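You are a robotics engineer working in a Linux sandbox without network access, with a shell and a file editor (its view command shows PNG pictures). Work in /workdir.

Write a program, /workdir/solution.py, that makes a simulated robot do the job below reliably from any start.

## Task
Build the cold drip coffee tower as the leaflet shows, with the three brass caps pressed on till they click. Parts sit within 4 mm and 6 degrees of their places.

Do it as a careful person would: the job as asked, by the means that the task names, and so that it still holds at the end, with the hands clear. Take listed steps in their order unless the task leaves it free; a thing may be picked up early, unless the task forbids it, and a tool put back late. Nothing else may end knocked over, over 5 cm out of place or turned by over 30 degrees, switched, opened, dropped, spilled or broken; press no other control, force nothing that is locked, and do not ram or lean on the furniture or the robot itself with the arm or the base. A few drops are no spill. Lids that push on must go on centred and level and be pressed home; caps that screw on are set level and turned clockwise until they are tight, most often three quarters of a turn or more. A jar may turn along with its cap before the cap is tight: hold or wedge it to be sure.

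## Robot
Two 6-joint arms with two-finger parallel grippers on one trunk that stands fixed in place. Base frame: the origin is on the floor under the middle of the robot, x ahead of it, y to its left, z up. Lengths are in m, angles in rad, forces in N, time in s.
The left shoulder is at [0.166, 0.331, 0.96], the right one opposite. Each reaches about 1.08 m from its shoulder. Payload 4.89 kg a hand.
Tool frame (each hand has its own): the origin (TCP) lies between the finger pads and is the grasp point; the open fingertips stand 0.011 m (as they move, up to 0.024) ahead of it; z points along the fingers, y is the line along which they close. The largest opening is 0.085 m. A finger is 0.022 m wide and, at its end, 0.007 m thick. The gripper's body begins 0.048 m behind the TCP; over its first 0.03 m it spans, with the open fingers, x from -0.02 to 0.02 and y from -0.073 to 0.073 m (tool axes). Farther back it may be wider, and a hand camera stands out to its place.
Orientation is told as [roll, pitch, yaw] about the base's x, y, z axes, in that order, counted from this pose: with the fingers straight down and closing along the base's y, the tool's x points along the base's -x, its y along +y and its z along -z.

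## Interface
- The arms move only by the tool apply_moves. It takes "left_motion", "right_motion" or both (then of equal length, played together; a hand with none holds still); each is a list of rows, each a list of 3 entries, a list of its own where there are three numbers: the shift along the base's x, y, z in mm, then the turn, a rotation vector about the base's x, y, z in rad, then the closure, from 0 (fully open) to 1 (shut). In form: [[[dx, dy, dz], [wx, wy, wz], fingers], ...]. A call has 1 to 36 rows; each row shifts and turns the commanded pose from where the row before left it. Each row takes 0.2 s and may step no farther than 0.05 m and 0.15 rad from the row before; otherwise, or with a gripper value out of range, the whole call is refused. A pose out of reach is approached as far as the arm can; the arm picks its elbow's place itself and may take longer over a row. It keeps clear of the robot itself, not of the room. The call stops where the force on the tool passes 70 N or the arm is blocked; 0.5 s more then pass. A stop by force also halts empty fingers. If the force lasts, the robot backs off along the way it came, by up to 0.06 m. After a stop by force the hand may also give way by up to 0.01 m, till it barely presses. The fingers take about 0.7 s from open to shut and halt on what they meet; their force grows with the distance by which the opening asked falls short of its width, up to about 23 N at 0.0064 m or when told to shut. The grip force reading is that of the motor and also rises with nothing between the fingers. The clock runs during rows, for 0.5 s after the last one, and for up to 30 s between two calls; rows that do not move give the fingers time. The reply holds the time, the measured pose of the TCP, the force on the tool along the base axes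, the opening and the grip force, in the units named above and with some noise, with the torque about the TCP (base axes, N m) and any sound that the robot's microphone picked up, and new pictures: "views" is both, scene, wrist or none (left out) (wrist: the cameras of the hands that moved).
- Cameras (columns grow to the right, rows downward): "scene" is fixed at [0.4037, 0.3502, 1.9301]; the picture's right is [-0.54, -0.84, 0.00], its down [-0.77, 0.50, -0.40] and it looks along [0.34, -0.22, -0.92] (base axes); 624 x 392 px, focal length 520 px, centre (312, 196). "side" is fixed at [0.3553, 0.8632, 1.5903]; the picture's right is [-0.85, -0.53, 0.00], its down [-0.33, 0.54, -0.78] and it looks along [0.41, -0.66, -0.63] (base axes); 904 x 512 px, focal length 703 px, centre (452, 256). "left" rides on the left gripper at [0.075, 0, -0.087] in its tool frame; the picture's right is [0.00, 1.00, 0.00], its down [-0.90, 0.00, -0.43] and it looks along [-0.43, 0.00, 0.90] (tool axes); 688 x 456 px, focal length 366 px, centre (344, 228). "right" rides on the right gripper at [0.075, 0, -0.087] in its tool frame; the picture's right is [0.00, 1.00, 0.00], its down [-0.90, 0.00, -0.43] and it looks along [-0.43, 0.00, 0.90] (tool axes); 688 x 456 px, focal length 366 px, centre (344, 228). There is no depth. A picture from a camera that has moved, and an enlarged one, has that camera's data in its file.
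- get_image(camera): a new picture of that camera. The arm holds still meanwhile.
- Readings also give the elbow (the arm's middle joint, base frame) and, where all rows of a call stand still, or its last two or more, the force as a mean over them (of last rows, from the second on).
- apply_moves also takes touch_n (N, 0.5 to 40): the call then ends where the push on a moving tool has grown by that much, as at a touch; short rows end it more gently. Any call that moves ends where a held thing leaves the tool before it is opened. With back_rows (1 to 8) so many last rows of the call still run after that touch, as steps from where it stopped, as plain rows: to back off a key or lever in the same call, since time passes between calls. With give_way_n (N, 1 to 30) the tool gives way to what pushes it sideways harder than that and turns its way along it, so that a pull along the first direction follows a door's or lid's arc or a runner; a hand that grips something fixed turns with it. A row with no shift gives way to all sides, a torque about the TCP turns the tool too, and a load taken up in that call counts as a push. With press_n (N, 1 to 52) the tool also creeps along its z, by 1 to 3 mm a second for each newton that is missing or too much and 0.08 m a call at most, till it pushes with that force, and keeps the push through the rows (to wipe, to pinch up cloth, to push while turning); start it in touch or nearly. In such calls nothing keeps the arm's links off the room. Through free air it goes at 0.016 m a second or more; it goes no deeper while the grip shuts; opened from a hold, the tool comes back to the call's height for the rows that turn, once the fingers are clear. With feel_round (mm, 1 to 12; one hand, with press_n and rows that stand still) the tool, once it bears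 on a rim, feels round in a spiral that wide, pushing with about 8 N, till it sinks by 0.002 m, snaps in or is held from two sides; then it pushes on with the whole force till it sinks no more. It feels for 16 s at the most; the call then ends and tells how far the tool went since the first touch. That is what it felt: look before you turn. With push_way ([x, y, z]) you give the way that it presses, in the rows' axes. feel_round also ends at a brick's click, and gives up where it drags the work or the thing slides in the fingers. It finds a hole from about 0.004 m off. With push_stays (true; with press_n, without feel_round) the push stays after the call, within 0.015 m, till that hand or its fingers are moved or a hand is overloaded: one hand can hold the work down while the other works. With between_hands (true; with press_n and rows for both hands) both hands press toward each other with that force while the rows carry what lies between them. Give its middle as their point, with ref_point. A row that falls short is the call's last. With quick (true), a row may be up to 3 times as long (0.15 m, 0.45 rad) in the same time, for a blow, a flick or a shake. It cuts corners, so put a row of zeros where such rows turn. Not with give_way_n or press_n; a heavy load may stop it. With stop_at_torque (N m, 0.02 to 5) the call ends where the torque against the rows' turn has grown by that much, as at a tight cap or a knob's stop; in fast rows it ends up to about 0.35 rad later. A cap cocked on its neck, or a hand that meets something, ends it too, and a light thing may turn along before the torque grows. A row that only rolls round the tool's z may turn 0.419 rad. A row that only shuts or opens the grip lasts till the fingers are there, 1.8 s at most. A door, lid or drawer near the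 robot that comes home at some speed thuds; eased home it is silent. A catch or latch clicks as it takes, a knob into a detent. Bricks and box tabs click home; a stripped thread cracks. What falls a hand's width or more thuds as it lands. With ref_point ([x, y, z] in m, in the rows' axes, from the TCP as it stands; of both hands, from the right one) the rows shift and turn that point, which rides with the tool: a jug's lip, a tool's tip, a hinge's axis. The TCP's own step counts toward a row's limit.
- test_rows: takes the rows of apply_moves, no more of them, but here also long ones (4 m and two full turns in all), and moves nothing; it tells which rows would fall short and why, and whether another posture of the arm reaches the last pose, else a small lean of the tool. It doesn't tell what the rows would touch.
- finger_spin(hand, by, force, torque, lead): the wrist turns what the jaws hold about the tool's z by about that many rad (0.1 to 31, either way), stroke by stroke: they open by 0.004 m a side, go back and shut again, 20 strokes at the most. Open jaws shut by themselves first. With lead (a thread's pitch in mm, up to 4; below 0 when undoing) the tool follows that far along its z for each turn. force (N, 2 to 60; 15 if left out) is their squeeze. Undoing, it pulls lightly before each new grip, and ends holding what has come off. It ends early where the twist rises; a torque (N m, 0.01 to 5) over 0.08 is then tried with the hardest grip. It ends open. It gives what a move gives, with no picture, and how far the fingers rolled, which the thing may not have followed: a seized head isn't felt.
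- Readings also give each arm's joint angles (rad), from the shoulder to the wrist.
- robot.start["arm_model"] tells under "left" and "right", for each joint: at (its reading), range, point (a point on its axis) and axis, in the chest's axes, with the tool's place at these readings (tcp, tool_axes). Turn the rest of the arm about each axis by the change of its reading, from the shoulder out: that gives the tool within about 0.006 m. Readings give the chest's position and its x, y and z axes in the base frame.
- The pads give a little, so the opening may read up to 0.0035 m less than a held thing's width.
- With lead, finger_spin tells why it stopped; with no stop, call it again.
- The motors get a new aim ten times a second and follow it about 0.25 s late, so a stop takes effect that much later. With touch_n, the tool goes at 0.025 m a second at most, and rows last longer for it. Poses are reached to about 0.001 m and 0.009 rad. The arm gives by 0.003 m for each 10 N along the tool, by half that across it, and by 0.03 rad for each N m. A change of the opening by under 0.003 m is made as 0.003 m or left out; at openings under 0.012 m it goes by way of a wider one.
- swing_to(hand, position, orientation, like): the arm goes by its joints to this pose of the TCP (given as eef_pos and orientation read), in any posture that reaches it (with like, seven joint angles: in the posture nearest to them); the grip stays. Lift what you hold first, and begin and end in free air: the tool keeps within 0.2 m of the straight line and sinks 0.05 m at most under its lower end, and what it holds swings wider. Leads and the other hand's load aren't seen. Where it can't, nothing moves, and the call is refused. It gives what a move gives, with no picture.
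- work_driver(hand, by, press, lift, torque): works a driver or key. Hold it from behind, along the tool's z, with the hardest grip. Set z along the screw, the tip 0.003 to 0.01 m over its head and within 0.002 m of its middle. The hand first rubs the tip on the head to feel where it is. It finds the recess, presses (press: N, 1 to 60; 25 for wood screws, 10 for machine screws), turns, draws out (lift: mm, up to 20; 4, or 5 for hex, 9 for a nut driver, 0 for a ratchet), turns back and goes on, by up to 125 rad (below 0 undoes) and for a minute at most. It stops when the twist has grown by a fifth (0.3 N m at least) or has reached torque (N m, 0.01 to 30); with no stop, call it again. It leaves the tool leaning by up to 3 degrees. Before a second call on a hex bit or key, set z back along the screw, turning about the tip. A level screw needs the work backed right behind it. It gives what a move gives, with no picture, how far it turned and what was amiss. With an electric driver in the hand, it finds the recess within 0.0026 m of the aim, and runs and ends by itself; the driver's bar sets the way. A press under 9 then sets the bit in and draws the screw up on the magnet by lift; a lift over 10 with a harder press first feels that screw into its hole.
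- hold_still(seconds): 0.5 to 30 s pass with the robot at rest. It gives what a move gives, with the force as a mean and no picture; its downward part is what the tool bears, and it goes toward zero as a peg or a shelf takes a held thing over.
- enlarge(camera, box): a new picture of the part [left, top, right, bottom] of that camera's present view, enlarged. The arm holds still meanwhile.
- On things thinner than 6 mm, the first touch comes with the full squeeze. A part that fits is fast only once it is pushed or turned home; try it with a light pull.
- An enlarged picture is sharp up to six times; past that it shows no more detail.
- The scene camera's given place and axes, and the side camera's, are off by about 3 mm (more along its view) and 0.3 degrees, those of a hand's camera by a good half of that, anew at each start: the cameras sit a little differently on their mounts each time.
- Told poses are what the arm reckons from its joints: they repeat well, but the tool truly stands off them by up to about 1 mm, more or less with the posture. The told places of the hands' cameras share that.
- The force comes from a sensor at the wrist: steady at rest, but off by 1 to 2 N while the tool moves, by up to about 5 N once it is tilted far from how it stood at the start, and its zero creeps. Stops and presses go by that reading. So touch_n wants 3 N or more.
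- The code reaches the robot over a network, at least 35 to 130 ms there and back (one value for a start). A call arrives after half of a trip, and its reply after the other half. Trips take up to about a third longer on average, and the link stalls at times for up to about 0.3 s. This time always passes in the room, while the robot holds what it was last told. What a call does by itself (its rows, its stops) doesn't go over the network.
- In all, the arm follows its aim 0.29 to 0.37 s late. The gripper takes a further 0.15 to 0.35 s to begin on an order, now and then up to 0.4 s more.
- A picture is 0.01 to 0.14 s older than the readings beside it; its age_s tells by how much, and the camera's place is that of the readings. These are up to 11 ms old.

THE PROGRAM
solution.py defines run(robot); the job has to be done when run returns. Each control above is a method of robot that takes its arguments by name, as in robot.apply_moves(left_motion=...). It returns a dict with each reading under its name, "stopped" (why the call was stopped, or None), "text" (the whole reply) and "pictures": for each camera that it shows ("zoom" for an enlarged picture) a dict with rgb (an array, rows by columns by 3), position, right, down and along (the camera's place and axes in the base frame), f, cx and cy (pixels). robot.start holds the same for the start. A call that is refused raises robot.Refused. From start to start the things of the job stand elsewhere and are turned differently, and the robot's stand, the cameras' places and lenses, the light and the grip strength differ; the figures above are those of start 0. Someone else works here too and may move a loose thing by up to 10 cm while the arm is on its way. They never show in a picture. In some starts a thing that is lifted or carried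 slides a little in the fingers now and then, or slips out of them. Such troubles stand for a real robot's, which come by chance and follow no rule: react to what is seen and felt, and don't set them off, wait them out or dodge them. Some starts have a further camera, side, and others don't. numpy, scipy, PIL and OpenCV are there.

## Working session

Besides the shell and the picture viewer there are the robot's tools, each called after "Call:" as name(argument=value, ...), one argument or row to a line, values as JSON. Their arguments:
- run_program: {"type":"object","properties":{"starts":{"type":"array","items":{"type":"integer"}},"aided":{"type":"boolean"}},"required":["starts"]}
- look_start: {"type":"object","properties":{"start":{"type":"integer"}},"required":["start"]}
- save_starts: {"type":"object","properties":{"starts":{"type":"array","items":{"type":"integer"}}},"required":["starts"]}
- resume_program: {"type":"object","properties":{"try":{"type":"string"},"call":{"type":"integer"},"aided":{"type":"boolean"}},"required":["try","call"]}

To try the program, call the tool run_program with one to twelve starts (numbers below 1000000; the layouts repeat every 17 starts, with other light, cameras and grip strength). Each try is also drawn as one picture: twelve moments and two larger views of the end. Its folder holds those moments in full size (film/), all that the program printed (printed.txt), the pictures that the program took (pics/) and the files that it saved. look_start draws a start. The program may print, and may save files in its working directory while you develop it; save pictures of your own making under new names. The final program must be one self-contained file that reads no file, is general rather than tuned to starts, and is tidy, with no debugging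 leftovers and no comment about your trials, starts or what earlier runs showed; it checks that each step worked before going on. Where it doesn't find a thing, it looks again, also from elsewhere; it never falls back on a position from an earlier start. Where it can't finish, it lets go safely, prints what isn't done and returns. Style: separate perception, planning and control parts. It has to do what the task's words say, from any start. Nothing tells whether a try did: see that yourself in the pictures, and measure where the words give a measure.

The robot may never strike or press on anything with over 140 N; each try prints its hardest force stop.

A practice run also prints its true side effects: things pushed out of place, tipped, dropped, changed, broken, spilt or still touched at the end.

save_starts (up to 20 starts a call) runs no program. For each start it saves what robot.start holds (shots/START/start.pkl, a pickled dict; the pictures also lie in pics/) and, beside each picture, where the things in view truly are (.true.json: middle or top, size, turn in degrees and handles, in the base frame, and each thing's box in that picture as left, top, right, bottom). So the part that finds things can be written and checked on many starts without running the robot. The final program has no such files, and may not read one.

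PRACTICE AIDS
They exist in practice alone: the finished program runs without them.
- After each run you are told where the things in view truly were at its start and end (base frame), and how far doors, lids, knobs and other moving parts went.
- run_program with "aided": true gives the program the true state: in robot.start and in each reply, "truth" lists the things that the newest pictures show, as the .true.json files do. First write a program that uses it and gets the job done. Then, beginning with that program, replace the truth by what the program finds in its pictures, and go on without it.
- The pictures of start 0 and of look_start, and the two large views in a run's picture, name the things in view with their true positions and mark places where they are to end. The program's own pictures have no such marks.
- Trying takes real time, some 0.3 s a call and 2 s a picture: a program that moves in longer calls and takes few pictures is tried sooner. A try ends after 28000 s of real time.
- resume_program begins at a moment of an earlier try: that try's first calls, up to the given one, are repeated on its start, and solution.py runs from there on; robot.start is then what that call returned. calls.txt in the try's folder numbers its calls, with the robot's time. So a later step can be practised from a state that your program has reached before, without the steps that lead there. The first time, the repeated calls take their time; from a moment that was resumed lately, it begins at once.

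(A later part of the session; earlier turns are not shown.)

```bash
cd /workdir; cat src/a_geometry.py src/b_shapes.py
```

```text
"""Builds the cold drip coffee tower with two arms.

The parts of this file: geometry, the kit's shapes, the world model, perception,
planning, control and the job itself.  Lengths are in metres, tables of shapes
in millimetres, and poses are 4 x 4 matrices in the robot's base frame.
"""
import itertools
from collections import Counter
from dataclasses import dataclass
from functools import cache, cached_property, partial

import cv2
import numpy as np
from scipy import ndimage
from scipy.sparse.csgraph import dijkstra
from scipy.spatial.transform import Rotation

# ============================================================================
# Geometry
# ============================================================================

MM = 0.001
DEG = np.pi / 180
X, Y, Z = np.eye(3)
HANDS = ("left", "right")


def frame(position=(0, 0, 0), rotation=np.eye(3)):
    pose = np.eye(4)
    pose[:3, :3], pose[:3, 3] = rotation, position
    return pose


def turn(vector):
    """The pose that turns about the origin by a rotation vector."""
    return frame(rotation=Rotation.from_rotvec(vector).as_matrix())


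def upright(position, yaw=0.0):
    return frame(position) @ turn(Z * yaw)


def inverse(pose):
    return np.linalg.inv(pose)


def carry(pose, points):
    return np.asarray(points) @ pose[:3, :3].T + pose[:3, 3]


def shifted(pose, shift):
    return frame(shift) @ pose


def twisted(pose, twist, pivot):
    """The pose after a shift twist[:3] and a turn twist[3:] about the pivot."""
    return frame(pivot + twist[:3]) @ turn(twist[3:]) @ frame(-pivot) @ pose


def turn_between(first, second):
    return Rotation.from_matrix(second[:3, :3] @ first[:3, :3].T).as_rotvec()


def blend(first, second, share):
    twist = np.r_[second[:3, 3] - first[:3, 3], turn_between(first, second)]
    return twisted(first, share * twist, first[:3, 3])


def norm(vectors):
    return np.sqrt(np.sum(np.square(vectors), axis=-1))


def unit(vectors):
    return vectors / np.maximum(norm(vectors), 1e-12)[..., None]


def apart(first, second):
    """The distance between two poses' origins."""
    return norm(first[:3, 3] - second[:3, 3])


def yaw_of(pose):
    return np.arctan2(pose[1, 0], pose[0, 0])


def lean_of(pose):
    return np.arccos(np.clip(pose[2, 2], -1, 1))


def circle(radius, height, count, phase=0.5):
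    angles = (np.arange(count) + phase) * 2 * np.pi / count
    return np.c_[radius * np.cos(angles), radius * np.sin(angles), np.full(count, height)]


def grid(*axes):
    return np.stack(np.meshgrid(*axes, indexing="ij"), -1).reshape(-1, len(axes))


def steps(reach, step):
    count = int(round(reach / step))
    return np.arange(-count, count + 1) * step


# ============================================================================
# The kit's shapes
# ============================================================================

def ring_edge(radius, height):
    """Points and tangents along a level circle."""
    points = circle(radius, height, int(np.clip(radius / (0.5 * MM), 10, 48)))
    return points, unit(np.cross(Z, points))


def line_edge(start, end):
    """Points and tangents along a straight edge."""
    start, end = np.asarray(start, float), np.asarray(end, float)
    count = int(np.clip(norm(end - start) / (2 * MM), 1, 24))
    shares = (np.arange(count)[:, None] + 0.5) / count
    return start + shares * (end - start), np.tile(unit(end - start), (count, 1))


class Lathe:
    """A solid of revolution, given by its closed (radius, height) profile."""

    CELL, BORDER = 0.25 * MM, 8 * MM

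    def __init__(self, colour, profile, at=(0, 0, 0), trust=1.0):
        self.profile = np.array(profile, float) * MM
        self.colour, self.at, self.trust = colour, np.array(at) * MM, trust
        (_, low), (wide, high) = self.profile.min(0), self.profile.max(0)
        self.corners = self.at + [[-wide, -wide, low], [wide, wide, high]]
        self.hull = self.at + np.vstack([circle(radius, height, 16, 0) for radius, height in self.profile])
        self.origin = np.array([0, low - self.BORDER])
        self.extent = np.array([wide + self.BORDER, high + self.BORDER]) - self.origin
        columns, rows = np.ceil(self.extent / self.CELL).astype(int) + 1
        solid = np.zeros((rows, columns), np.uint8)
        cv2.fillPoly(solid, [np.round((self.profile - self.origin) / self.CELL).astype(np.int32)], 1)
        self.field = self.CELL * (ndimage.distance_transform_edt(1 - solid)
                                  - np.maximum(ndimage.distance_transform_edt(solid) - 1, 0))

    def samples(self, pose):
        """Points inside the posed solid, on a few heights."""
        hull, chance, samples = carry(pose, self.hull), np.random.default_rng(0), []
        low, high = hull.min(0), hull.max(0)
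        count = int(np.clip((high - low)[2] / (10 * MM), 1, 5))
        wanted = int(np.clip(norm((high - low)[:2]) / (3 * MM), 8, 32) / count ** 0.5)
        for height in low[2] + (np.arange(count) + 0.5) / count * (high - low)[2]:
            points = np.c_[chance.uniform(low[:2], high[:2], (1500, 2)), np.full(1500, height)]
            samples.append(points[self.distance(carry(inverse(pose), points)) < 0.3 * MM][:wanted])
        return np.vstack(samples)

    def skin(self):
        """Points spread over the surface."""
        rings = []
        for start, end in zip(self.profile, np.roll(self.profile, -1, 0)):
            for radius, height in np.linspace(start, end, int(norm(end - start) / (14 * MM)) + 1, endpoint=False):
                rings.append(circle(radius, height, int(np.clip(radius / (2.5 * MM), 4, 12))))
        return self.at + np.vstack(rings)

    def distance(self, points):
        points = points - self.at
        plane = np.stack([np.hypot(points[:, 0], points[:, 1]), points[:, 2]], -1) - self.origin
        inside = np.clip(plane, 0, self.extent)
        cell = np.round(inside / self.CELL).astype(int)
        return self.field[cell[:, 1], cell[:, 0]] + norm(plane - inside)

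    def edges(self, eye):
        """The creases, and the outlines as seen from the eye."""
        eye = eye - self.at
        away, bearing = max(np.hypot(eye[0], eye[1]), 1e-6), np.arctan2(eye[1], eye[0])
        runs = unit(np.roll(self.profile, -1, 0) - self.profile)
        for k, ((r0, z0), (r1, z1)) in enumerate(zip(self.profile, np.roll(self.profile, -1, 0))):
            if r0 > 0 and runs[k] @ runs[k - 1] < np.cos(33 * DEG):
                yield ring_edge(r0, z0)
            elif r0 > 0 and runs[k - 1, 1] > 0.05:
                points, tangents = ring_edge(r0, z0)
                facing = np.c_[points[:, :2] @ eye[:2] / r0 - r0, z0 - eye[2] + 0 * points[:, 0]] @ runs[[k - 1, k], ::-1].T
                yield points[facing.prod(1) < 0], tangents[facing.prod(1) < 0]
            if runs[k, 1] > 0.05 and r0 + r1 > 0:
                cosine = (r0 + runs[k, 0] / runs[k, 1] * (eye[2] - z0)) / away
                if abs(cosine) < 1:
                    for angle in (bearing - np.arccos(cosine), bearing + np.arccos(cosine)):
                        out = np.array([np.cos(angle), np.sin(angle), 0])
                        yield line_edge(r0 * out + z0 * Z, r1 * out + z1 * Z)


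class Block:
    """A box that stands on the point `at`, with upright (x, y, radius) holes."""

    def __init__(self, colour, size, at=(0, 0, 0), holes=(), trust=1.0):
        self.half = np.array(size) * MM / 2
        self.at = np.array(at) * MM + self.half[2] * Z
        self.holes = np.array(holes, float).reshape(-1, 3) * MM
        self.colour, self.trust = colour, trust
        self.corners = self.at + [-self.half, self.half]
        self.hull = grid(*self.corners.T)

    def border(self, outward):
        """Points in the top face's plane, so far outside its edge."""
        shares = grid(np.linspace(-1, 1, 7), np.linspace(-1, 1, 7), [1])
        return self.at + shares[np.abs(shares[:, :2]).max(1) == 1] * (self.half + [outward, outward, 0])

    def samples(self, pose):
        """Points on the posed top face."""
        points = np.vstack([self.border(-6 * MM), self.border(-20 * MM)])
        return carry(pose, points[self.distance(points) < 0.3 * MM])

    def skin(self):
        """Points spread over the top and the bottom."""
        points = self.at + self.half * grid(np.linspace(-1, 1, 11), np.linspace(-1, 1, 11), [-1, 1])
        return np.vstack([points[self.distance(points) < 0.3 * MM]]
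                         + [self.at + circle(radius, -self.half[2], 6) + [x, y, 0] for x, y, radius in self.holes])

    def distance(self, points):
        points = points - self.at
        over = np.abs(points) - self.half
        distance = norm(np.maximum(over, 0)) + np.minimum(over.max(1), 0)
        for x, y, radius in self.holes:
            within = radius - np.hypot(points[:, 0] - x, points[:, 1] - y)
            distance = np.where((within > 0) & (distance > 0), np.hypot(within, distance),
                                np.maximum(distance, within))
        return distance

    def edges(self, eye):
        square = np.array([[1, 1, 1], [-1, 1, 1], [-1, -1, 1], [1, -1, 1]]) * self.half
        for start, end in zip(square, np.roll(square, 1, 0)):
            yield line_edge(start, end)
            yield line_edge(start * [1, 1, -1], end * [1, 1, -1])
        for x, y, radius in self.holes:
            points, tangents = ring_edge(radius, self.half[2])
            yield points + [x, y, 0], tangents


class Shape:
    """A union of solids in the frame of a thing, whose origin is its foot."""

    def __init__(self, *solids):
        self.solids = solids
        corners = np.vstack([solid.corners for solid in solids])
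        self.low, self.high = corners.min(0), corners.max(0)
        self.hull, self.box = np.vstack([solid.hull for solid in solids]), grid(*zip(self.low, self.high))
        self.middle, self.radius = (self.low + self.high) / 2, norm(self.high - self.low) / 2

    @cached_property
    def skin(self):
        return np.vstack([solid.skin() for solid in self.solids])

    def distance(self, points, within, opaque=False):
        """Signed distances of the points, cut off at `within`."""
        distance = np.full(len(points), float(within))
        for solid in self.solids:
            if not (opaque and solid.colour == "glass"):
                near = np.all((points > solid.corners[0] - within) & (points < solid.corners[1] + within), 1)
                distance[near] = np.minimum(distance[near], solid.distance(points[near]))
        return distance

    def outline(self, eye):
        """Points, tangents, outward directions and weights of the edges that a camera at the eye may see."""
        edges = [(points + solid.at, tangents, unit(points * [1, 1, 0]), np.full(len(points), solid.trust))
                 for solid in self.solids if solid.trust for points, tangents in solid.edges(eye)]
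        return [np.concatenate(column) for column in zip(*edges)]


def pin(length, chamfer, at):
    return Lathe("brass", [(0, 0), (5, 0), (5, length - chamfer), (5 - chamfer, length), (0, length)], at)


def post(colour, length):
    body = [(0, 17), (6, 17), (6, 0), (11.5, 0), (11.5, 20), (10.3, 23), (11.5, 26), (11.5, length - 26),
            (10.3, length - 23), (11.5, length - 20), (11.5, length), (0, length)]
    return Shape(Lathe(colour, body), pin(27, 2, (0, 0, length)))


def band(colour, inner, outer, low, high, at=(0, 0, 0)):
    return Lathe(colour, [(inner, low), (outer, low), (outer, high), (inner, high)], at)


def glass(profile):
    return Lathe("glass", profile, trust=0.35)


PINS = [(-70, -66), (70, -66), (0, 73)]
RACK_SLOTS = {"globe": (0, 115, 32), "chamber": (0, 15, 21), "funnel": (0, -70, 48), "needle": (0, -135, 5)}
POST_SLOTS = [(x, y, 10) for x in (-60, 0, 60) for y in (-30, 30)]
STAND_HEIGHT = 25

SHAPES = {
    "base": Shape(Block("walnut", (196, 196, 20), trust=0.25), band("brass", 38, 42, 20, 24),
                  *[pin(15, 1.5, (x, y, 20)) for x, y in PINS]),
    "plate": Shape(Block("walnut", (180, 180, 12), holes=[(0, 0, 28.7)] + [(x, y, 6) for x, y in PINS])),
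    "long post": post("walnut", 135),
    "short post": post("beech", 105),
    "carafe": Shape(glass([(0, 0), (34, 0), (36, 2), (36, 36), (26.3, 64), (26.3, 82), (23.7, 82),
                           (23.7, 64), (33.4, 36), (33.4, 3), (0, 3)]), band("black", 26, 27, 66, 77)),
    "funnel": Shape(Lathe("steel", [(3, 0), (5, 0), (6, 8), (22.5, 20), (22.5, 26), (28, 26), (28, 40), (24, 40),
                                    (24, 28), (20, 27), (20, 21), (3, 9)])),
    "chamber": Shape(glass([(2.5, 0), (4.5, 0), (6, 9), (27.5, 21), (27.5, 80), (25, 80), (25, 22), (2.5, 10)]),
                     band("brass", 27.5, 34, 45, 50)),
    "sieve": Shape(Lathe("black", [(0, 0), (22, 0), (23.6, 5), (23.6, 50), (28, 50), (28, 62), (22, 62), (22, 4),
                                   (0, 4)])),
    "spreader": Shape(Lathe("white", [(0, 0), (18.5, 0), (20.3, 2), (20.3, 7), (27, 7), (27, 10), (7, 10), (8, 23),
                                      (6, 25), (0, 25)])),
    "cap": Shape(Lathe("brass", [(0, 17), (6.2, 17), (6.2, 0), (11, 0), (11, 3), (10.2, 4.2), (11, 6), (11, 18),
                                 (8.8, 23.5), (3.5, 27.5), (0, 28)])),
    "globe": Shape(glass([(3, 0), (5, 0), (6, 9), (27, 21), (27, 40), (42.5, 57), (46, 75), (41, 93), (26.8, 109),
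                          (26.8, 122), (24.5, 122), (24.5, 108), (39, 92), (44, 75), (40.5, 58), (25, 41),
                          (25, 22), (3, 10)]), band("brass", 27, 34, 34, 39)),
    "stopper": Shape(Lathe("beech", [(4, 0), (21.5, 0), (23.6, 2.5), (23.6, 7), (29, 7), (29, 18), (28, 19),
                                     (5.8, 19), (4, 16)])),
    "needle": Shape(Lathe("brass", [(0, 0), (1.5, 0), (3, 5), (3, 100), (10, 100), (10, 114), (8, 116), (0, 116)])),
    "glass rack": Shape(Block("white", (90, 330, 10), (0, 0, 56),
                              holes=[(0, 115, 28.5), (0, 15, 28.5), (0, -70, 20), (0, -135, 4)]),
                        Block(None, (90, 10, 56), (0, -160, 0), trust=0.3),
                        Block(None, (90, 10, 56), (0, 160, 0), trust=0.3),
                        band(None, 4, 10, 66, 105, (0, -135, 0))),
    "post rack": Shape(Block("white", (170, 110, 10)), *[Lathe(None, [(0, 0), (5, 0), (5, 15), (0, 15)], slot, 0)
                                                         for slot in POST_SLOTS]),
    "stand": Shape(*[Block("white", (210, 12, STAND_HEIGHT), (0, y, 0)) for y in (-45, 45)]),
    "leaflet": Shape(Block("white", (297, 420, 4))),
}
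# What tells the square boards' quarter turns apart.
SHAPES["base marks"] = Shape(*SHAPES["base"].solids[2:])
SHAPES["plate marks"] = Shape(*[Lathe(None, [(0, 11.8), (6, 12), (0, 12)], (x, y, 0)) for x, y in PINS])

# For the things that aren't round: the turn about the upright after which they look much the same.
YAW_PERIODS = {"base": np.pi / 2, "plate": np.pi / 2, "glass rack": np.pi, "post rack": np.pi, "stand": np.pi,
               "leaflet": 2 * np.pi}


@cache
def rest_pose(kind, lean=0):
    """The pose of a thing that rests on a level at this lean (degrees), with its middle over the origin."""
    pose, shape = turn(Y * lean * DEG), SHAPES[kind]
    return shifted(pose, -carry(pose, shape.hull)[:, 2].min() * Z - carry(pose, shape.middle) * [1, 1, 0])


# The leans (degrees) at which things come to rest on a level after a fall, the likeliest first.
REST_LEANS = {"long post": (90, 0), "short post": (90, 0), "carafe": (102, 90, 0, 180), "funnel": (48, 180, 0),
              "chamber": (75, 102, 60, 180, 0), "sieve": (85, 0, 180), "spreader": (0, 145, 180), "cap": (90, 0),
              "globe": (68, 80, 110, 180, 0), "stopper": (0, 180, 90), "needle": (86, 0), "plate": (0,), "base": (0,)}


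@dataclass(eq=False)
class Thing:
    kind: str
    pose: np.ndarray
    placed: bool = False

    @property
    def shape(self):
        return SHAPES[self.kind]

    @property
    def position(self):
        return self.pose[:3, 3]

    @property
    def middle(self):
        return carry(self.pose, self.shape.middle)

    @property
    def bottom(self):
        return carry(self.pose, self.shape.hull)[:, 2].min()

    def moved(self, motion):
        return Thing(self.kind, motion @ self.pose)


def distance_to(things, points, within, opaque=False):
    """The signed distance of each point from the nearest thing, cut off at `within`."""
    distance, (x, y, z) = np.full(len(points), float(within)), points.T.copy()
    for thing in things:
        box = carry(thing.pose, thing.shape.box)
        low, high = box.min(0) - within, box.max(0) + within
        near = np.flatnonzero((z < high[2]) & (y > low[1]) & (y < high[1]) & (x > low[0]) & (x < high[0]))
        if len(near):
            local = (points[near] - thing.position) @ thing.pose[:3, :3]
            distance[near] = np.minimum(distance[near], thing.shape.distance(local, within, opaque))
    return distance


TABLE_HEIGHT, TABLE_EDGE = 0.74, 0.6


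def let_down(thing, others, most):
    """The thing after a straight fall of at most so far, till it bears on the table or on one of the others."""
    falls = np.arange(0, most, 0.5 * MM)
    points = (carry(thing.pose, thing.shape.skin) - np.outer(falls, Z)[:, None]).reshape(-1, 3)
    room = np.minimum(distance_to(others, points, 2 * MM), points[:, 2] - TABLE_HEIGHT).reshape(len(falls), -1).min(1)
    return thing.moved(frame(-Z * falls[np.cumprod(room > min(room[0], 0) - 0.3 * MM).sum() - 1]))


# What is to be found, in the order in which one thing's pixels are best told from the next one's.
KIT = {"base": 1, "plate": 2, "leaflet": 1, "glass rack": 1, "short post": 3, "long post": 3, "globe": 1,
       "funnel": 1, "needle": 1, "sieve": 1, "chamber": 1, "carafe": 1, "stopper": 1, "spreader": 1, "cap": 3}
FIXTURES = ("leaflet", "glass rack", "post rack", "stand")


class World:
    """The things on the table as far as they are known, and the lost ones as they would lie after a straight fall."""

    def __init__(self, things=()):
        self.things, self.lost = list(things), []

    def all(self, kind, placed=None):
        return [thing for thing in self.things if thing.kind == kind and placed in (None, thing.placed)]

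    def without(self, *things):
        return [thing for thing in self.things if thing not in things]

    def missing(self):
        return {kind: count - len(self.all(kind)) for kind, count in KIT.items() if len(self.all(kind)) < count}

    def lose(self, thing):
        self.things.remove(thing)
        self.lost.append(let_down(thing, self.things, 0.4))

    def free_slots(self, kind):
        """The empty places in racks and on stands that are made for this kind of thing."""
        if kind == "plate":
            slots = [stand.pose @ frame(Z * STAND_HEIGHT * MM) for stand in self.all("stand")]
        elif kind.endswith("post"):
            slots = [rack.pose @ frame(np.array(slot) * MM) for rack in self.all("post rack") for slot in POST_SLOTS]
        elif kind in RACK_SLOTS:
            slots = [rack.pose @ frame(np.array(RACK_SLOTS[kind]) * MM) for rack in self.all("glass rack")]
        else:
            slots = []
        taken = [thing.position for thing in self.things if thing.kind not in FIXTURES]
        return [slot for slot in slots if all(norm(position - slot[:3, 3]) > 20 * MM for position in taken)]

    def add(self, thing):
        """Adds a thing, and the stand or rack that it shows the place of."""
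        self.things.append(thing)
        on_stand = abs(thing.position[2] - TABLE_HEIGHT - STAND_HEIGHT * MM) < 5 * MM
        if thing.kind == "plate" and on_stand and len(self.all("stand")) < KIT["plate"]:
            self.things.append(Thing("stand", upright(np.r_[thing.position[:2], TABLE_HEIGHT], yaw_of(thing.pose) + np.pi / 2)))
        posts = self.all("long post") + self.all("short post")
        if len(posts) == len(POST_SLOTS) and not self.all("post rack"):
            places = np.array([post.position[:2] for post in posts])
            lengthwise = np.linalg.svd(places - places.mean(0))[2][0]
            self.things.append(Thing("post rack", upright(np.r_[places.mean(0), TABLE_HEIGHT], np.arctan2(*lengthwise[::-1]))))


@dataclass(frozen=True)
class Step:
    """A step of the leaflet: a kind of part, what bears it, its foot's place on that (mm) and how deep it goes in."""
    name: str
    kind: str
    bearers: tuple
    seat: tuple
    depth: float

    def target(self, built):
        """The part's pose in the tower, from the parts built in so far."""
        feet = np.array([carry(built[name].pose, np.array(self.seat) * MM) for name in self.bearers])
        if len(feet) == 1:
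            return upright(feet[0])
        holes = np.array(PINS) * MM @ [1, 1j]
        yaw = np.angle(np.vdot(holes - holes.mean(), feet[:, :2] @ [1, 1j]))
        return upright(feet.mean(0), yaw) @ frame((-holes.mean().real, -holes.mean().imag, 0))


def leaflet_steps(base):
    """The leaflet's steps in their order; of three like parts the farthest goes first."""
    corners = sorted(range(3), key=lambda k: -carry(base.pose, np.r_[PINS[k], 0] * MM)[0])
    return [Step("carafe", "carafe", ("base",), (0, 0, 20), 4),
            Step("funnel", "funnel", ("carafe",), (0, 0, 56), 26),
            *[Step(f"long post {k}", "long post", ("base",), (*PINS[k], 20), 15) for k in corners],
            Step("lower plate", "plate", tuple(f"long post {k}" for k in range(3)), (0, 0, 135), 27),
            Step("chamber", "chamber", ("lower plate",), (0, 0, -33), 45),
            Step("sieve", "sieve", ("chamber",), (0, 0, 30), 50),
            Step("spreader", "spreader", ("sieve",), (0, 0, 55), 7),
            *[Step(f"short post {k}", "short post", (f"long post {k}",), (0, 0, 147), 15) for k in corners],
            Step("upper plate", "plate", tuple(f"short post {k}" for k in range(3)), (0, 0, 105), 27),
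            *[Step(f"cap {k}", "cap", (f"short post {k}",), (0, 0, 117), 15) for k in corners],
            Step("globe", "globe", ("upper plate",), (0, 0, -22), 34),
            Step("stopper", "stopper", ("globe",), (0, 0, 115), 7),
            Step("needle", "needle", ("stopper",), (0, 0, -81), 100)]
```

```bash
cd /workdir; cat src/e_hunting.py
```

```text
def ray_lengths(origins, ways, things, opaque=False):
    """How far each ray goes till it meets a thing or the table's plane."""
    ends = np.minimum((origins[:, 2] - TABLE_HEIGHT) / np.maximum(-ways[:, 2], 1e-3), 0.9)
    lengths, going = np.zeros(len(ways)), np.arange(len(ways))
    while len(going):
        room = distance_to(things, origins[going] + lengths[going, None] * ways[going], 40 * MM, opaque)
        going, room = going[room > 0.4 * MM], room[room > 0.4 * MM]
        lengths[going] += np.maximum(room, 1.2 * MM)
        going = going[lengths[going] < ends[going]]
    return np.minimum(lengths, ends)


class Terrain:
    """The heights of what a falling thing may land on.

    Its layers: under the racks and plates, and over all; then both again with widened holes and without thin things.
    """

    CORNER, CELL, CELLS = np.float32([0.48, -0.78]), np.float32(3 * MM), np.array([260, 520])

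    def __init__(self, things):
        cells = self.CORNER + self.CELL * (grid(*map(np.arange, self.CELLS)) + 0.5)
        origins = np.vstack([np.c_[cells, np.full(len(cells), TABLE_HEIGHT + ceiling)] for ceiling in (0.05, 0.5)])
        tops = origins[:, 2] - ray_lengths(origins, np.tile(-Z, (len(origins), 1)), things)
        tops = np.float32(tops).reshape(-1, *self.CELLS)
        self.layers = np.concatenate([tops, ndimage.minimum_filter(tops, (1, 3, 3))])

    def under(self, points, layers):
        cells = np.clip(((points[..., :2] - self.CORNER) / self.CELL).astype(int), 0, self.CELLS - 1)
        return self.layers[layers, cells[..., 0], cells[..., 1]]


def spread_out(points, count):
    """So many of the points, as far from each other as may be."""
    kept, away = [], norm(points) + 1
    for _ in range(min(count, len(points))):
        kept.append(np.argmax(away))
        away = np.minimum(away, norm(points - points[kept[-1]]))
    return points[kept]


def drawn_evenly(weights, count):
    return np.searchsorted(np.cumsum(weights), (np.arange(count) + 0.5) / count * weights.sum())


class Template:
    """How a kind of thing looks from a direction in its x-z plane, as points about its middle.

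    The points on edges come first, with their tangents; then follow points of its colours.
    """

    RANGE = 0.28

    def __init__(self, kind, slant, count):
        shape, itself = SHAPES[kind], [Thing(kind, np.eye(4))]
        toward = carry(turn(Y * slant * DEG), Z)
        eye = shape.middle + self.RANGE * toward
        points, tangents, _, weights = shape.outline(eye)
        weights = weights * in_sight(eye, points, itself)
        # Edges that lie on each other in the picture count as one.
        flat, normals = (points - eye) / ((points - eye) @ toward)[:, None], unit(np.cross(points - eye, tangents))
        alike = np.exp(-(norm(flat[:, None] - flat) * self.RANGE / (2.5 * MM)) ** 2) * (normals @ normals.T) ** 8
        weights = weights ** 2 / (alike @ weights + 1e-9)
        on_edges = drawn_evenly(weights, count)
        self.length, self.tangents, self.colours, points = weights.sum(), np.float32(tangents[on_edges]), [], [points[on_edges]]
        for solid in shape.solids:
            seen = in_sight(eye, solid.skin(), itself)
            if seen.any():
                points.append(solid.skin()[drawn_evenly(seen, count // 4)])
                self.colours += [list(COLOURS).index(solid.colour)] * (count // 4)
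        self.points = np.float32(np.vstack(points) - shape.middle)


template = cache(Template)


class Clues:
    """What a view shows beyond the known things, as planes at half size: edges by their direction, then colours.

    The planes come in several spreads (pixels), and tell by how much a place stands out.
    """

    DIRECTIONS, SPREADS = 8, (5, 2, 1)

    def __init__(self, view, known):
        self.view, self.size = view, view.size // 2
        clear = 1 - view.robot_mask()
        self.depths = self.halved(self.known_depths(known) * clear, cv2.INTER_NEAREST) + np.float32(6 * MM)
        self.depths[[0, -1]] = self.depths[:, [0, -1]] = 0
        edges = [plane * clear for plane in self.strange_edges(known)]
        colours = [np.float32(view.share(colour)) * clear * (1 - view.mask(known, colour)) for colour in COLOURS]
        self.planes = {}
        for spread in self.SPREADS:
            lines = [self.widened(plane, spread, spread) for plane in edges]
            areas = [self.widened(plane, spread // 2, spread) for plane in colours]
            self.planes[spread] = np.float16([plane - cv2.blur(plane, (25, 25)) - 0.03 for plane in lines]
                                             + [(plane - plane.mean() - 0.1) * (1 - plane.mean()) ** 4 for plane in areas])

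    def halved(self, plane, interpolation=cv2.INTER_AREA):
        return cv2.resize(plane, tuple(self.size), interpolation=interpolation)

    def widened(self, plane, radius, blur):
        disc = cv2.getStructuringElement(cv2.MORPH_ELLIPSE, (2 * radius + 1,) * 2)
        return self.halved(cv2.GaussianBlur(cv2.dilate(plane, disc), (0, 0), blur / 2))

    def known_depths(self, known):
        view = self.view
        rows, columns = (np.arange(2, size, 4) for size in view.size[::-1])
        rays = np.c_[(grid(rows, columns)[:, ::-1] - view.centre) / view.focal, np.ones(len(rows) * len(columns))]
        lengths = ray_lengths(np.tile(view.eye, (len(rays), 1)), unit(rays) @ view.camera[:3, :3].T, known, opaque=True)
        depths = cv2.dilate(np.float32(lengths / norm(rays)).reshape(len(rows), -1), np.ones((2, 2)))
        return cv2.resize(depths, tuple(view.size), interpolation=cv2.INTER_NEAREST)

    def strange_edges(self, known):
        """For each direction of their normals, how clear the edges are that belong to no known thing."""
        view, dashes = self.view, np.zeros((0, 2, 2))
        for _, points, directions, _ in EdgeFitter(known, [view]).edges(np.eye(4)):
            dashes = view.project(points[:, None] + directions[:, :1] * [[-5 * MM], [5 * MM]])[0]
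        runs, (xx, xy, yy) = unit(dashes[:, 1] - dashes[:, 0]), cv2.split(view.tensor(1))
        for angle in np.arange(self.DIRECTIONS) * np.pi / self.DIRECTIONS:
            nx, ny = np.float32([np.cos(angle), np.sin(angle)])
            across = xx * nx * nx + 2 * xy * nx * ny + yy * ny * ny
            plane = np.maximum(4 * across - 3 * (xx + yy), 0) / (xx + yy + FAINT_EDGE ** 2)
            cv2.polylines(plane, list(np.int32(dashes[np.abs(runs @ [nx, ny]) < 0.5])), False, 0, 5)
            yield plane

    def match(self, look, middles, axes, spread):
        """How well a template fits at each of these places in the camera's frame, and the share of it that is seen."""
        count, (width, height) = len(look.tangents), map(int, self.size)
        x, y, z = axes.transpose(1, 0, 2) @ look.points.T + middles.T[..., None]
        tx, ty, tz = axes.transpose(1, 0, 2) @ look.tangents.T
        x, y = x / z, y / z
        columns, rows = (np.clip((self.view.focal * slope + float(centre)) / 2, 0, size - 1).astype(np.int32)
                         for slope, centre, size in zip((x, y), self.view.centre, (width, height)))
        cells = rows * width + columns
        seen = self.depths.take(cells) > z
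        turns = cv2.phase(tx - x[:, :count] * tz, ty - y[:, :count] * tz) / np.pi + 0.5
        cells[:, :count] += (turns * self.DIRECTIONS + 0.5).astype(np.int32) % self.DIRECTIONS * width * height
        cells[:, count:] += (self.DIRECTIONS + np.int32(look.colours)) * width * height
        values = np.float32(self.planes[spread].take(cells)) * seen
        return values[:, :count].mean(1) + 0.5 * values[:, count:].mean(1), seen.mean(1)

    def rate(self, kind, middles, axes, spread, count):
        """The evidence for a thing at each of these places, and the share of it that would be seen."""
        view, rating = self.view, np.zeros((2, len(middles)))
        pixels, depths = view.project(middles)
        framed = view.frames(pixels, -10) & (depths > SHAPES[kind].radius / 2 + 0.05)
        middles, axes = np.float32((middles - view.eye) @ view.camera[:3, :3]), np.float32(view.camera[:3, :3].T @ axes)
        slants = np.zeros(len(middles), int)
        if kind not in YAW_PERIODS:
            toward, along = -unit(middles), axes[..., 2]
            slants = 6 * np.round(np.arccos(np.clip(np.sum(toward * along, 1), -1, 1)) / (6 * DEG)).astype(int)
            across = unit(np.cross(along, toward))
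            axes = np.stack([np.cross(across, along), across, along], -1)
        for slant in np.unique(slants[framed]):
            look, chosen = template(kind, slant, count), np.flatnonzero(framed & (slants == slant))
            for rows in np.array_split(chosen, len(chosen) * count // 100000 + 1):
                rating[:, rows] = self.match(look, middles[rows], axes[rows], spread)
            nearness = np.minimum(Template.RANGE / depths[chosen], 1.3)
            rating[0, chosen] *= (look.length / template(kind, 48, count).length) ** 0.85 * nearness ** 0.5
        return rating


class Hunt:
    """Looks through ever more views for a lost thing, which may lie anyhow and on anything.

    A guess is a row of six: the thing's middle, the level rotation vector that tips it, and its spin.
    """

    # Stage by stage: how many guesses are kept, the clues' spread, and the sizes (mm) of the changes that are tried.
    STAGES = [(300, 5, (4, 3)), (100, 2, (3, 2, 1.5)), (25, 1, (2, 1.5, 1, 0.7, 0.5))]
    # The evidence by which one view bears a guess out; less will do for glass and steel.
    ENOUGH = {"cap": 0.6, "spreader": 0.4, "stopper": 0.4, "chamber": 0.22, "globe": 0.2, "funnel": 0.22, "base": 0.2}

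    def __init__(self, kind, known):
        self.kind, self.shape, self.known, self.terrain = kind, SHAPES[kind], known, Terrain(known)
        self.leans, self.lever = np.array(REST_LEANS[kind]) * DEG, 0.6 * self.shape.radius
        self.chance, self.clues, self.guesses = np.random.default_rng(0), [], np.zeros((0, 6))
        self.enough, self.checked = self.ENOUGH.get(kind, 0.28), np.zeros((0, 3))

    @staticmethod
    def axes(guesses):
        return (Rotation.from_rotvec(guesses[:, 3:] * [1, 1, 0]) * Rotation.from_rotvec(guesses[:, 3:] * Z)).as_matrix()

    def thing(self, guess):
        return Thing(self.kind, frame(guess[:3], self.axes(guess[None])[0]) @ frame(-self.shape.middle))

    def scattered(self, view, count):
        """Guesses all over what the view shows, each let down onto the terrain."""
        chance, is_round = self.chance, self.kind not in YAW_PERIODS
        places = chance.uniform((TABLE_EDGE, -0.68, 0), (1.15, 0.68, 0), (4 * count, 3))
        layers = chance.integers(len(self.terrain.layers), size=len(places))
        places[:, 2] = self.terrain.under(places, layers) + 15 * MM
        shown = np.flatnonzero(view.frames(view.project(places)[0], -10) & (norm(places - view.eye) < 0.5))[:count]
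        places, layers, count = places[shown] * [1, 1, 0], layers[shown], len(shown)
        propped = np.arccos(chance.uniform(-0.6, 1, count)) if is_round else chance.exponential(12 * DEG, count)
        leans = np.where(chance.random(count) < 0.5, chance.choice(self.leans, count), propped)
        ways, spins = chance.uniform(0, 2 * np.pi, (2, count))
        guesses = np.c_[places, leans * np.cos(ways), leans * np.sin(ways), spins]
        skin = spread_out(self.shape.skin - self.shape.middle, 40)
        for rows in np.array_split(np.arange(count), count // 4000 + 1):
            points = np.float32(skin @ self.axes(guesses[rows]).transpose(0, 2, 1) + places[rows, None])
            guesses[rows, 2] = (self.terrain.under(points, layers[rows, None]) - points[..., 2]).max(1, initial=0)
        return guesses

    def scores(self, guesses, clues, spread, count):
        """The evidence for the guesses, a little less for those that would have to be propped up."""
        axes = self.axes(guesses)
        evidence = sum(each.rate(self.kind, guesses[:, :3], axes, spread, count)[0] for each in clues)
        return evidence * (1 - 0.15 * self.propped(guesses))

    def propped(self, guesses):
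        """From 0 for a lean at which the thing rests by itself, to 1 for leans far from these."""
        return np.minimum(np.abs(norm(guesses[:, 3:5])[:, None] - self.leans).min(1) / (6 * DEG), 1)

    def plausible(self, guesses, scores):
        """The scores, lessened for guesses that float, cut into what is known, or lean with nothing to prop them."""
        spokes = (self.shape.skin - self.shape.middle) @ self.axes(guesses).transpose(0, 2, 1)
        points = guesses[:, None, :3] + spokes
        room = distance_to(self.known, points.reshape(-1, 3), 20 * MM).reshape(points.shape[:2])
        misfit = np.maximum(np.abs(np.minimum(room, points[..., 2] - TABLE_HEIGHT).min(1) - 0.5 * MM) - 2.5 * MM, 0)
        level = np.ptp(self.terrain.under(points + 0.15 * spokes, 1), axis=1) < 2 * MM
        return scores - 20 * misfit - 0.3 * np.abs(scores) * level * self.propped(guesses)

    def best_distinct(self, guesses, scores, count):
        guesses, kept = guesses[np.argsort(-scores)[:60 * count]], []
        axes = self.axes(guesses)
        marks = np.c_[guesses[:, :3], self.lever * axes[..., 2], self.lever * axes[..., 0] * (self.kind in YAW_PERIODS)]
        while len(guesses) and len(kept) < count:
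            kept.append(guesses[0])
            others = norm(marks - marks[0]) > 8 * MM
            guesses, marks = guesses[others], marks[others]
        return np.array(kept)

    def improved(self, guesses, spread, size):
        """For each guess the best of some chance changes, and its score.  Half of the changes keep its lean."""
        rows, tries = np.arange(len(guesses))[:, None], min(12000 // len(guesses), 500)
        changes = self.chance.normal(0, size, (len(guesses), tries, 6)) * self.chance.uniform(0.3, 1, (tries, 1))
        sight = unit(guesses[:, None, :3] - self.clues[-1].view.eye)
        changes[..., :3] += 2 * sight * np.sum(changes[..., :3] * sight, -1, keepdims=True)
        changes[..., 3:] /= self.lever
        changes[:, 0] = 0
        trials = guesses[:, None] + changes
        trials[:, ::2, 3:5] = unit(trials[:, ::2, 3:5]) * norm(guesses[:, None, None, 3:5])
        scores = self.scores(trials.reshape(-1, 6), self.clues, spread, 128 if spread == 1 else 64).reshape(-1, tries)
        leaders = np.c_[np.argsort(-scores, 1)[:, :3], 2 * scores[:, ::2].argmax(1), 0 * rows]
        trials, scores = trials[rows, leaders], scores[rows, leaders]
        scores = self.plausible(trials.reshape(-1, 6), scores.ravel()).reshape(scores.shape)
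        return trials[rows[:, 0], scores.argmax(1)], scores.max(1)

    def add(self, view):
        """Takes a further view into account; the guesses are then sorted, the best first."""
        self.clues.append(Clues(view, self.known))
        fresh = self.scattered(view, 600000)
        fresh = fresh[np.argsort(-self.scores(fresh, self.clues[-1:], 5, 24))[:20000]]
        guesses = np.vstack([self.guesses, fresh])
        if len(guesses):
            scores = self.scores(guesses, self.clues, 5, 64)
            for count, spread, sizes in self.STAGES:
                guesses = self.best_distinct(guesses, scores, count)
                for size in sizes:
                    guesses, scores = self.improved(guesses, spread, size * MM)
            self.guesses = self.best_distinct(guesses, scores, len(guesses))

    def witnesses(self, guess, least):
        """The views that see much of the guess and show at least so much evidence for that."""
        evidence, seen = np.hstack([each.rate(self.kind, guess[None, :3], self.axes(guess[None]), 1, 128)
                                    for each in self.clues])
        return [each.view for each, good in zip(self.clues, (seen > 0.35) & (evidence > least * seen)) if good]

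    def checks(self, guess):
        return np.sum(norm(self.checked - guess[:3]) < 0.5 * self.shape.radius + 10 * MM)

    def suspect(self, fussiness):
        """The best guess that is worth a look from elsewhere, and the eyes that have seen it; None if there is none."""
        for guess in self.guesses:
            views = self.witnesses(guess, fussiness * self.enough)
            if views and self.checks(guess) < min(len(views), 3):
                self.checked = np.vstack([self.checked, guess[:3]])
                return self.thing(guess), [view.eye for view in views]
        return None

    def grounded(self, thing):
        """The thing brought to bear on what is under it, where that takes only a little lift or fall."""
        lowered = let_down(thing.moved(frame(6 * MM * Z)), self.known, 12 * MM)
        return lowered if apart(thing.pose, lowered.pose) < 5.2 * MM else thing

    def sighting(self, guess, views):
        """The guess as the views show it; where it all but rests by itself, it is made to."""
        lean = self.leans[np.argmin(np.abs(self.leans - norm(guess[3:5])))]
        if abs(lean - norm(guess[3:5])) > (15 if self.kind == "cap" else 2.5) * DEG:
            return confirm(self.thing(guess), views, self.known)
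        resting_guess = np.r_[guess[:3], lean * unit(guess[3:5]), guess[5]]
        sighting = confirm(self.grounded(self.thing(resting_guess)), views, self.known)
        sighting.thing = self.grounded(sighting.thing)
        return sighting

    def catch(self):
        """The thing, once views from two sides bear one of the best guesses out; else None."""
        for guess in self.guesses[:3]:
            views = self.witnesses(guess, self.enough)
            sights = unit(np.reshape([view.eye for view in views], (-1, 3)) - guess[:3])
            if np.min(sights @ sights.T, initial=1) < np.cos((8 if self.checks(guess) else 25) * DEG):
                sighting = self.sighting(guess, views)
                if sighting.support > 0.3 and (self.checks(guess) > 1 or not sighting.ambiguous):
                    return sighting.thing
        return None


class Hopes:
    """For places just over the table and over what stands on it, how likely it is that what is sought is there."""

    def __init__(self, terrain, lost=()):
        level = grid(np.arange(TABLE_EDGE + 0.02, 1.13, 0.02), np.arange(-0.64, 0.65, 0.02), [0])
        self.places = np.unique(np.vstack([level + np.outer(terrain.under(level, layer) + 12 * MM, Z)
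                                           for layer in (0, 1)]).round(4), axis=0)
        self.weights = np.where(self.places[:, 2] < TABLE_HEIGHT + 0.1, 0.01, 0.002)
        for thing, (spread, weight) in itertools.product(lost, [(0.025, 10), (0.09, 1), (0.2, 0.1)]):
            below = self.places[:, 2] < thing.middle[2] + 0.05
            self.weights += weight * below * np.exp(-(norm((self.places - thing.middle)[:, :2]) / spread) ** 2)

    def next_places(self, views, things):
        """The likeliest patch of the places that the views haven't shown."""
        weights = self.weights * (distance_to(things, self.places + 10 * MM * Z, 20 * MM) > 12 * MM)
        for view in views:
            framed = view.frames(view.project(self.places)[0], 30) & (norm(self.places - view.eye) < 0.5)
            weights[framed & view.sees(self.places, things)] *= 0.003
        close = norm(self.places[:, None] - self.places) < 0.07
        aimed = close[np.argmax(close @ weights)]
        aimed = aimed & (weights > 0.1 * weights[aimed].max())
        self.weights[aimed] *= 0.15
        return self.places[aimed]
```

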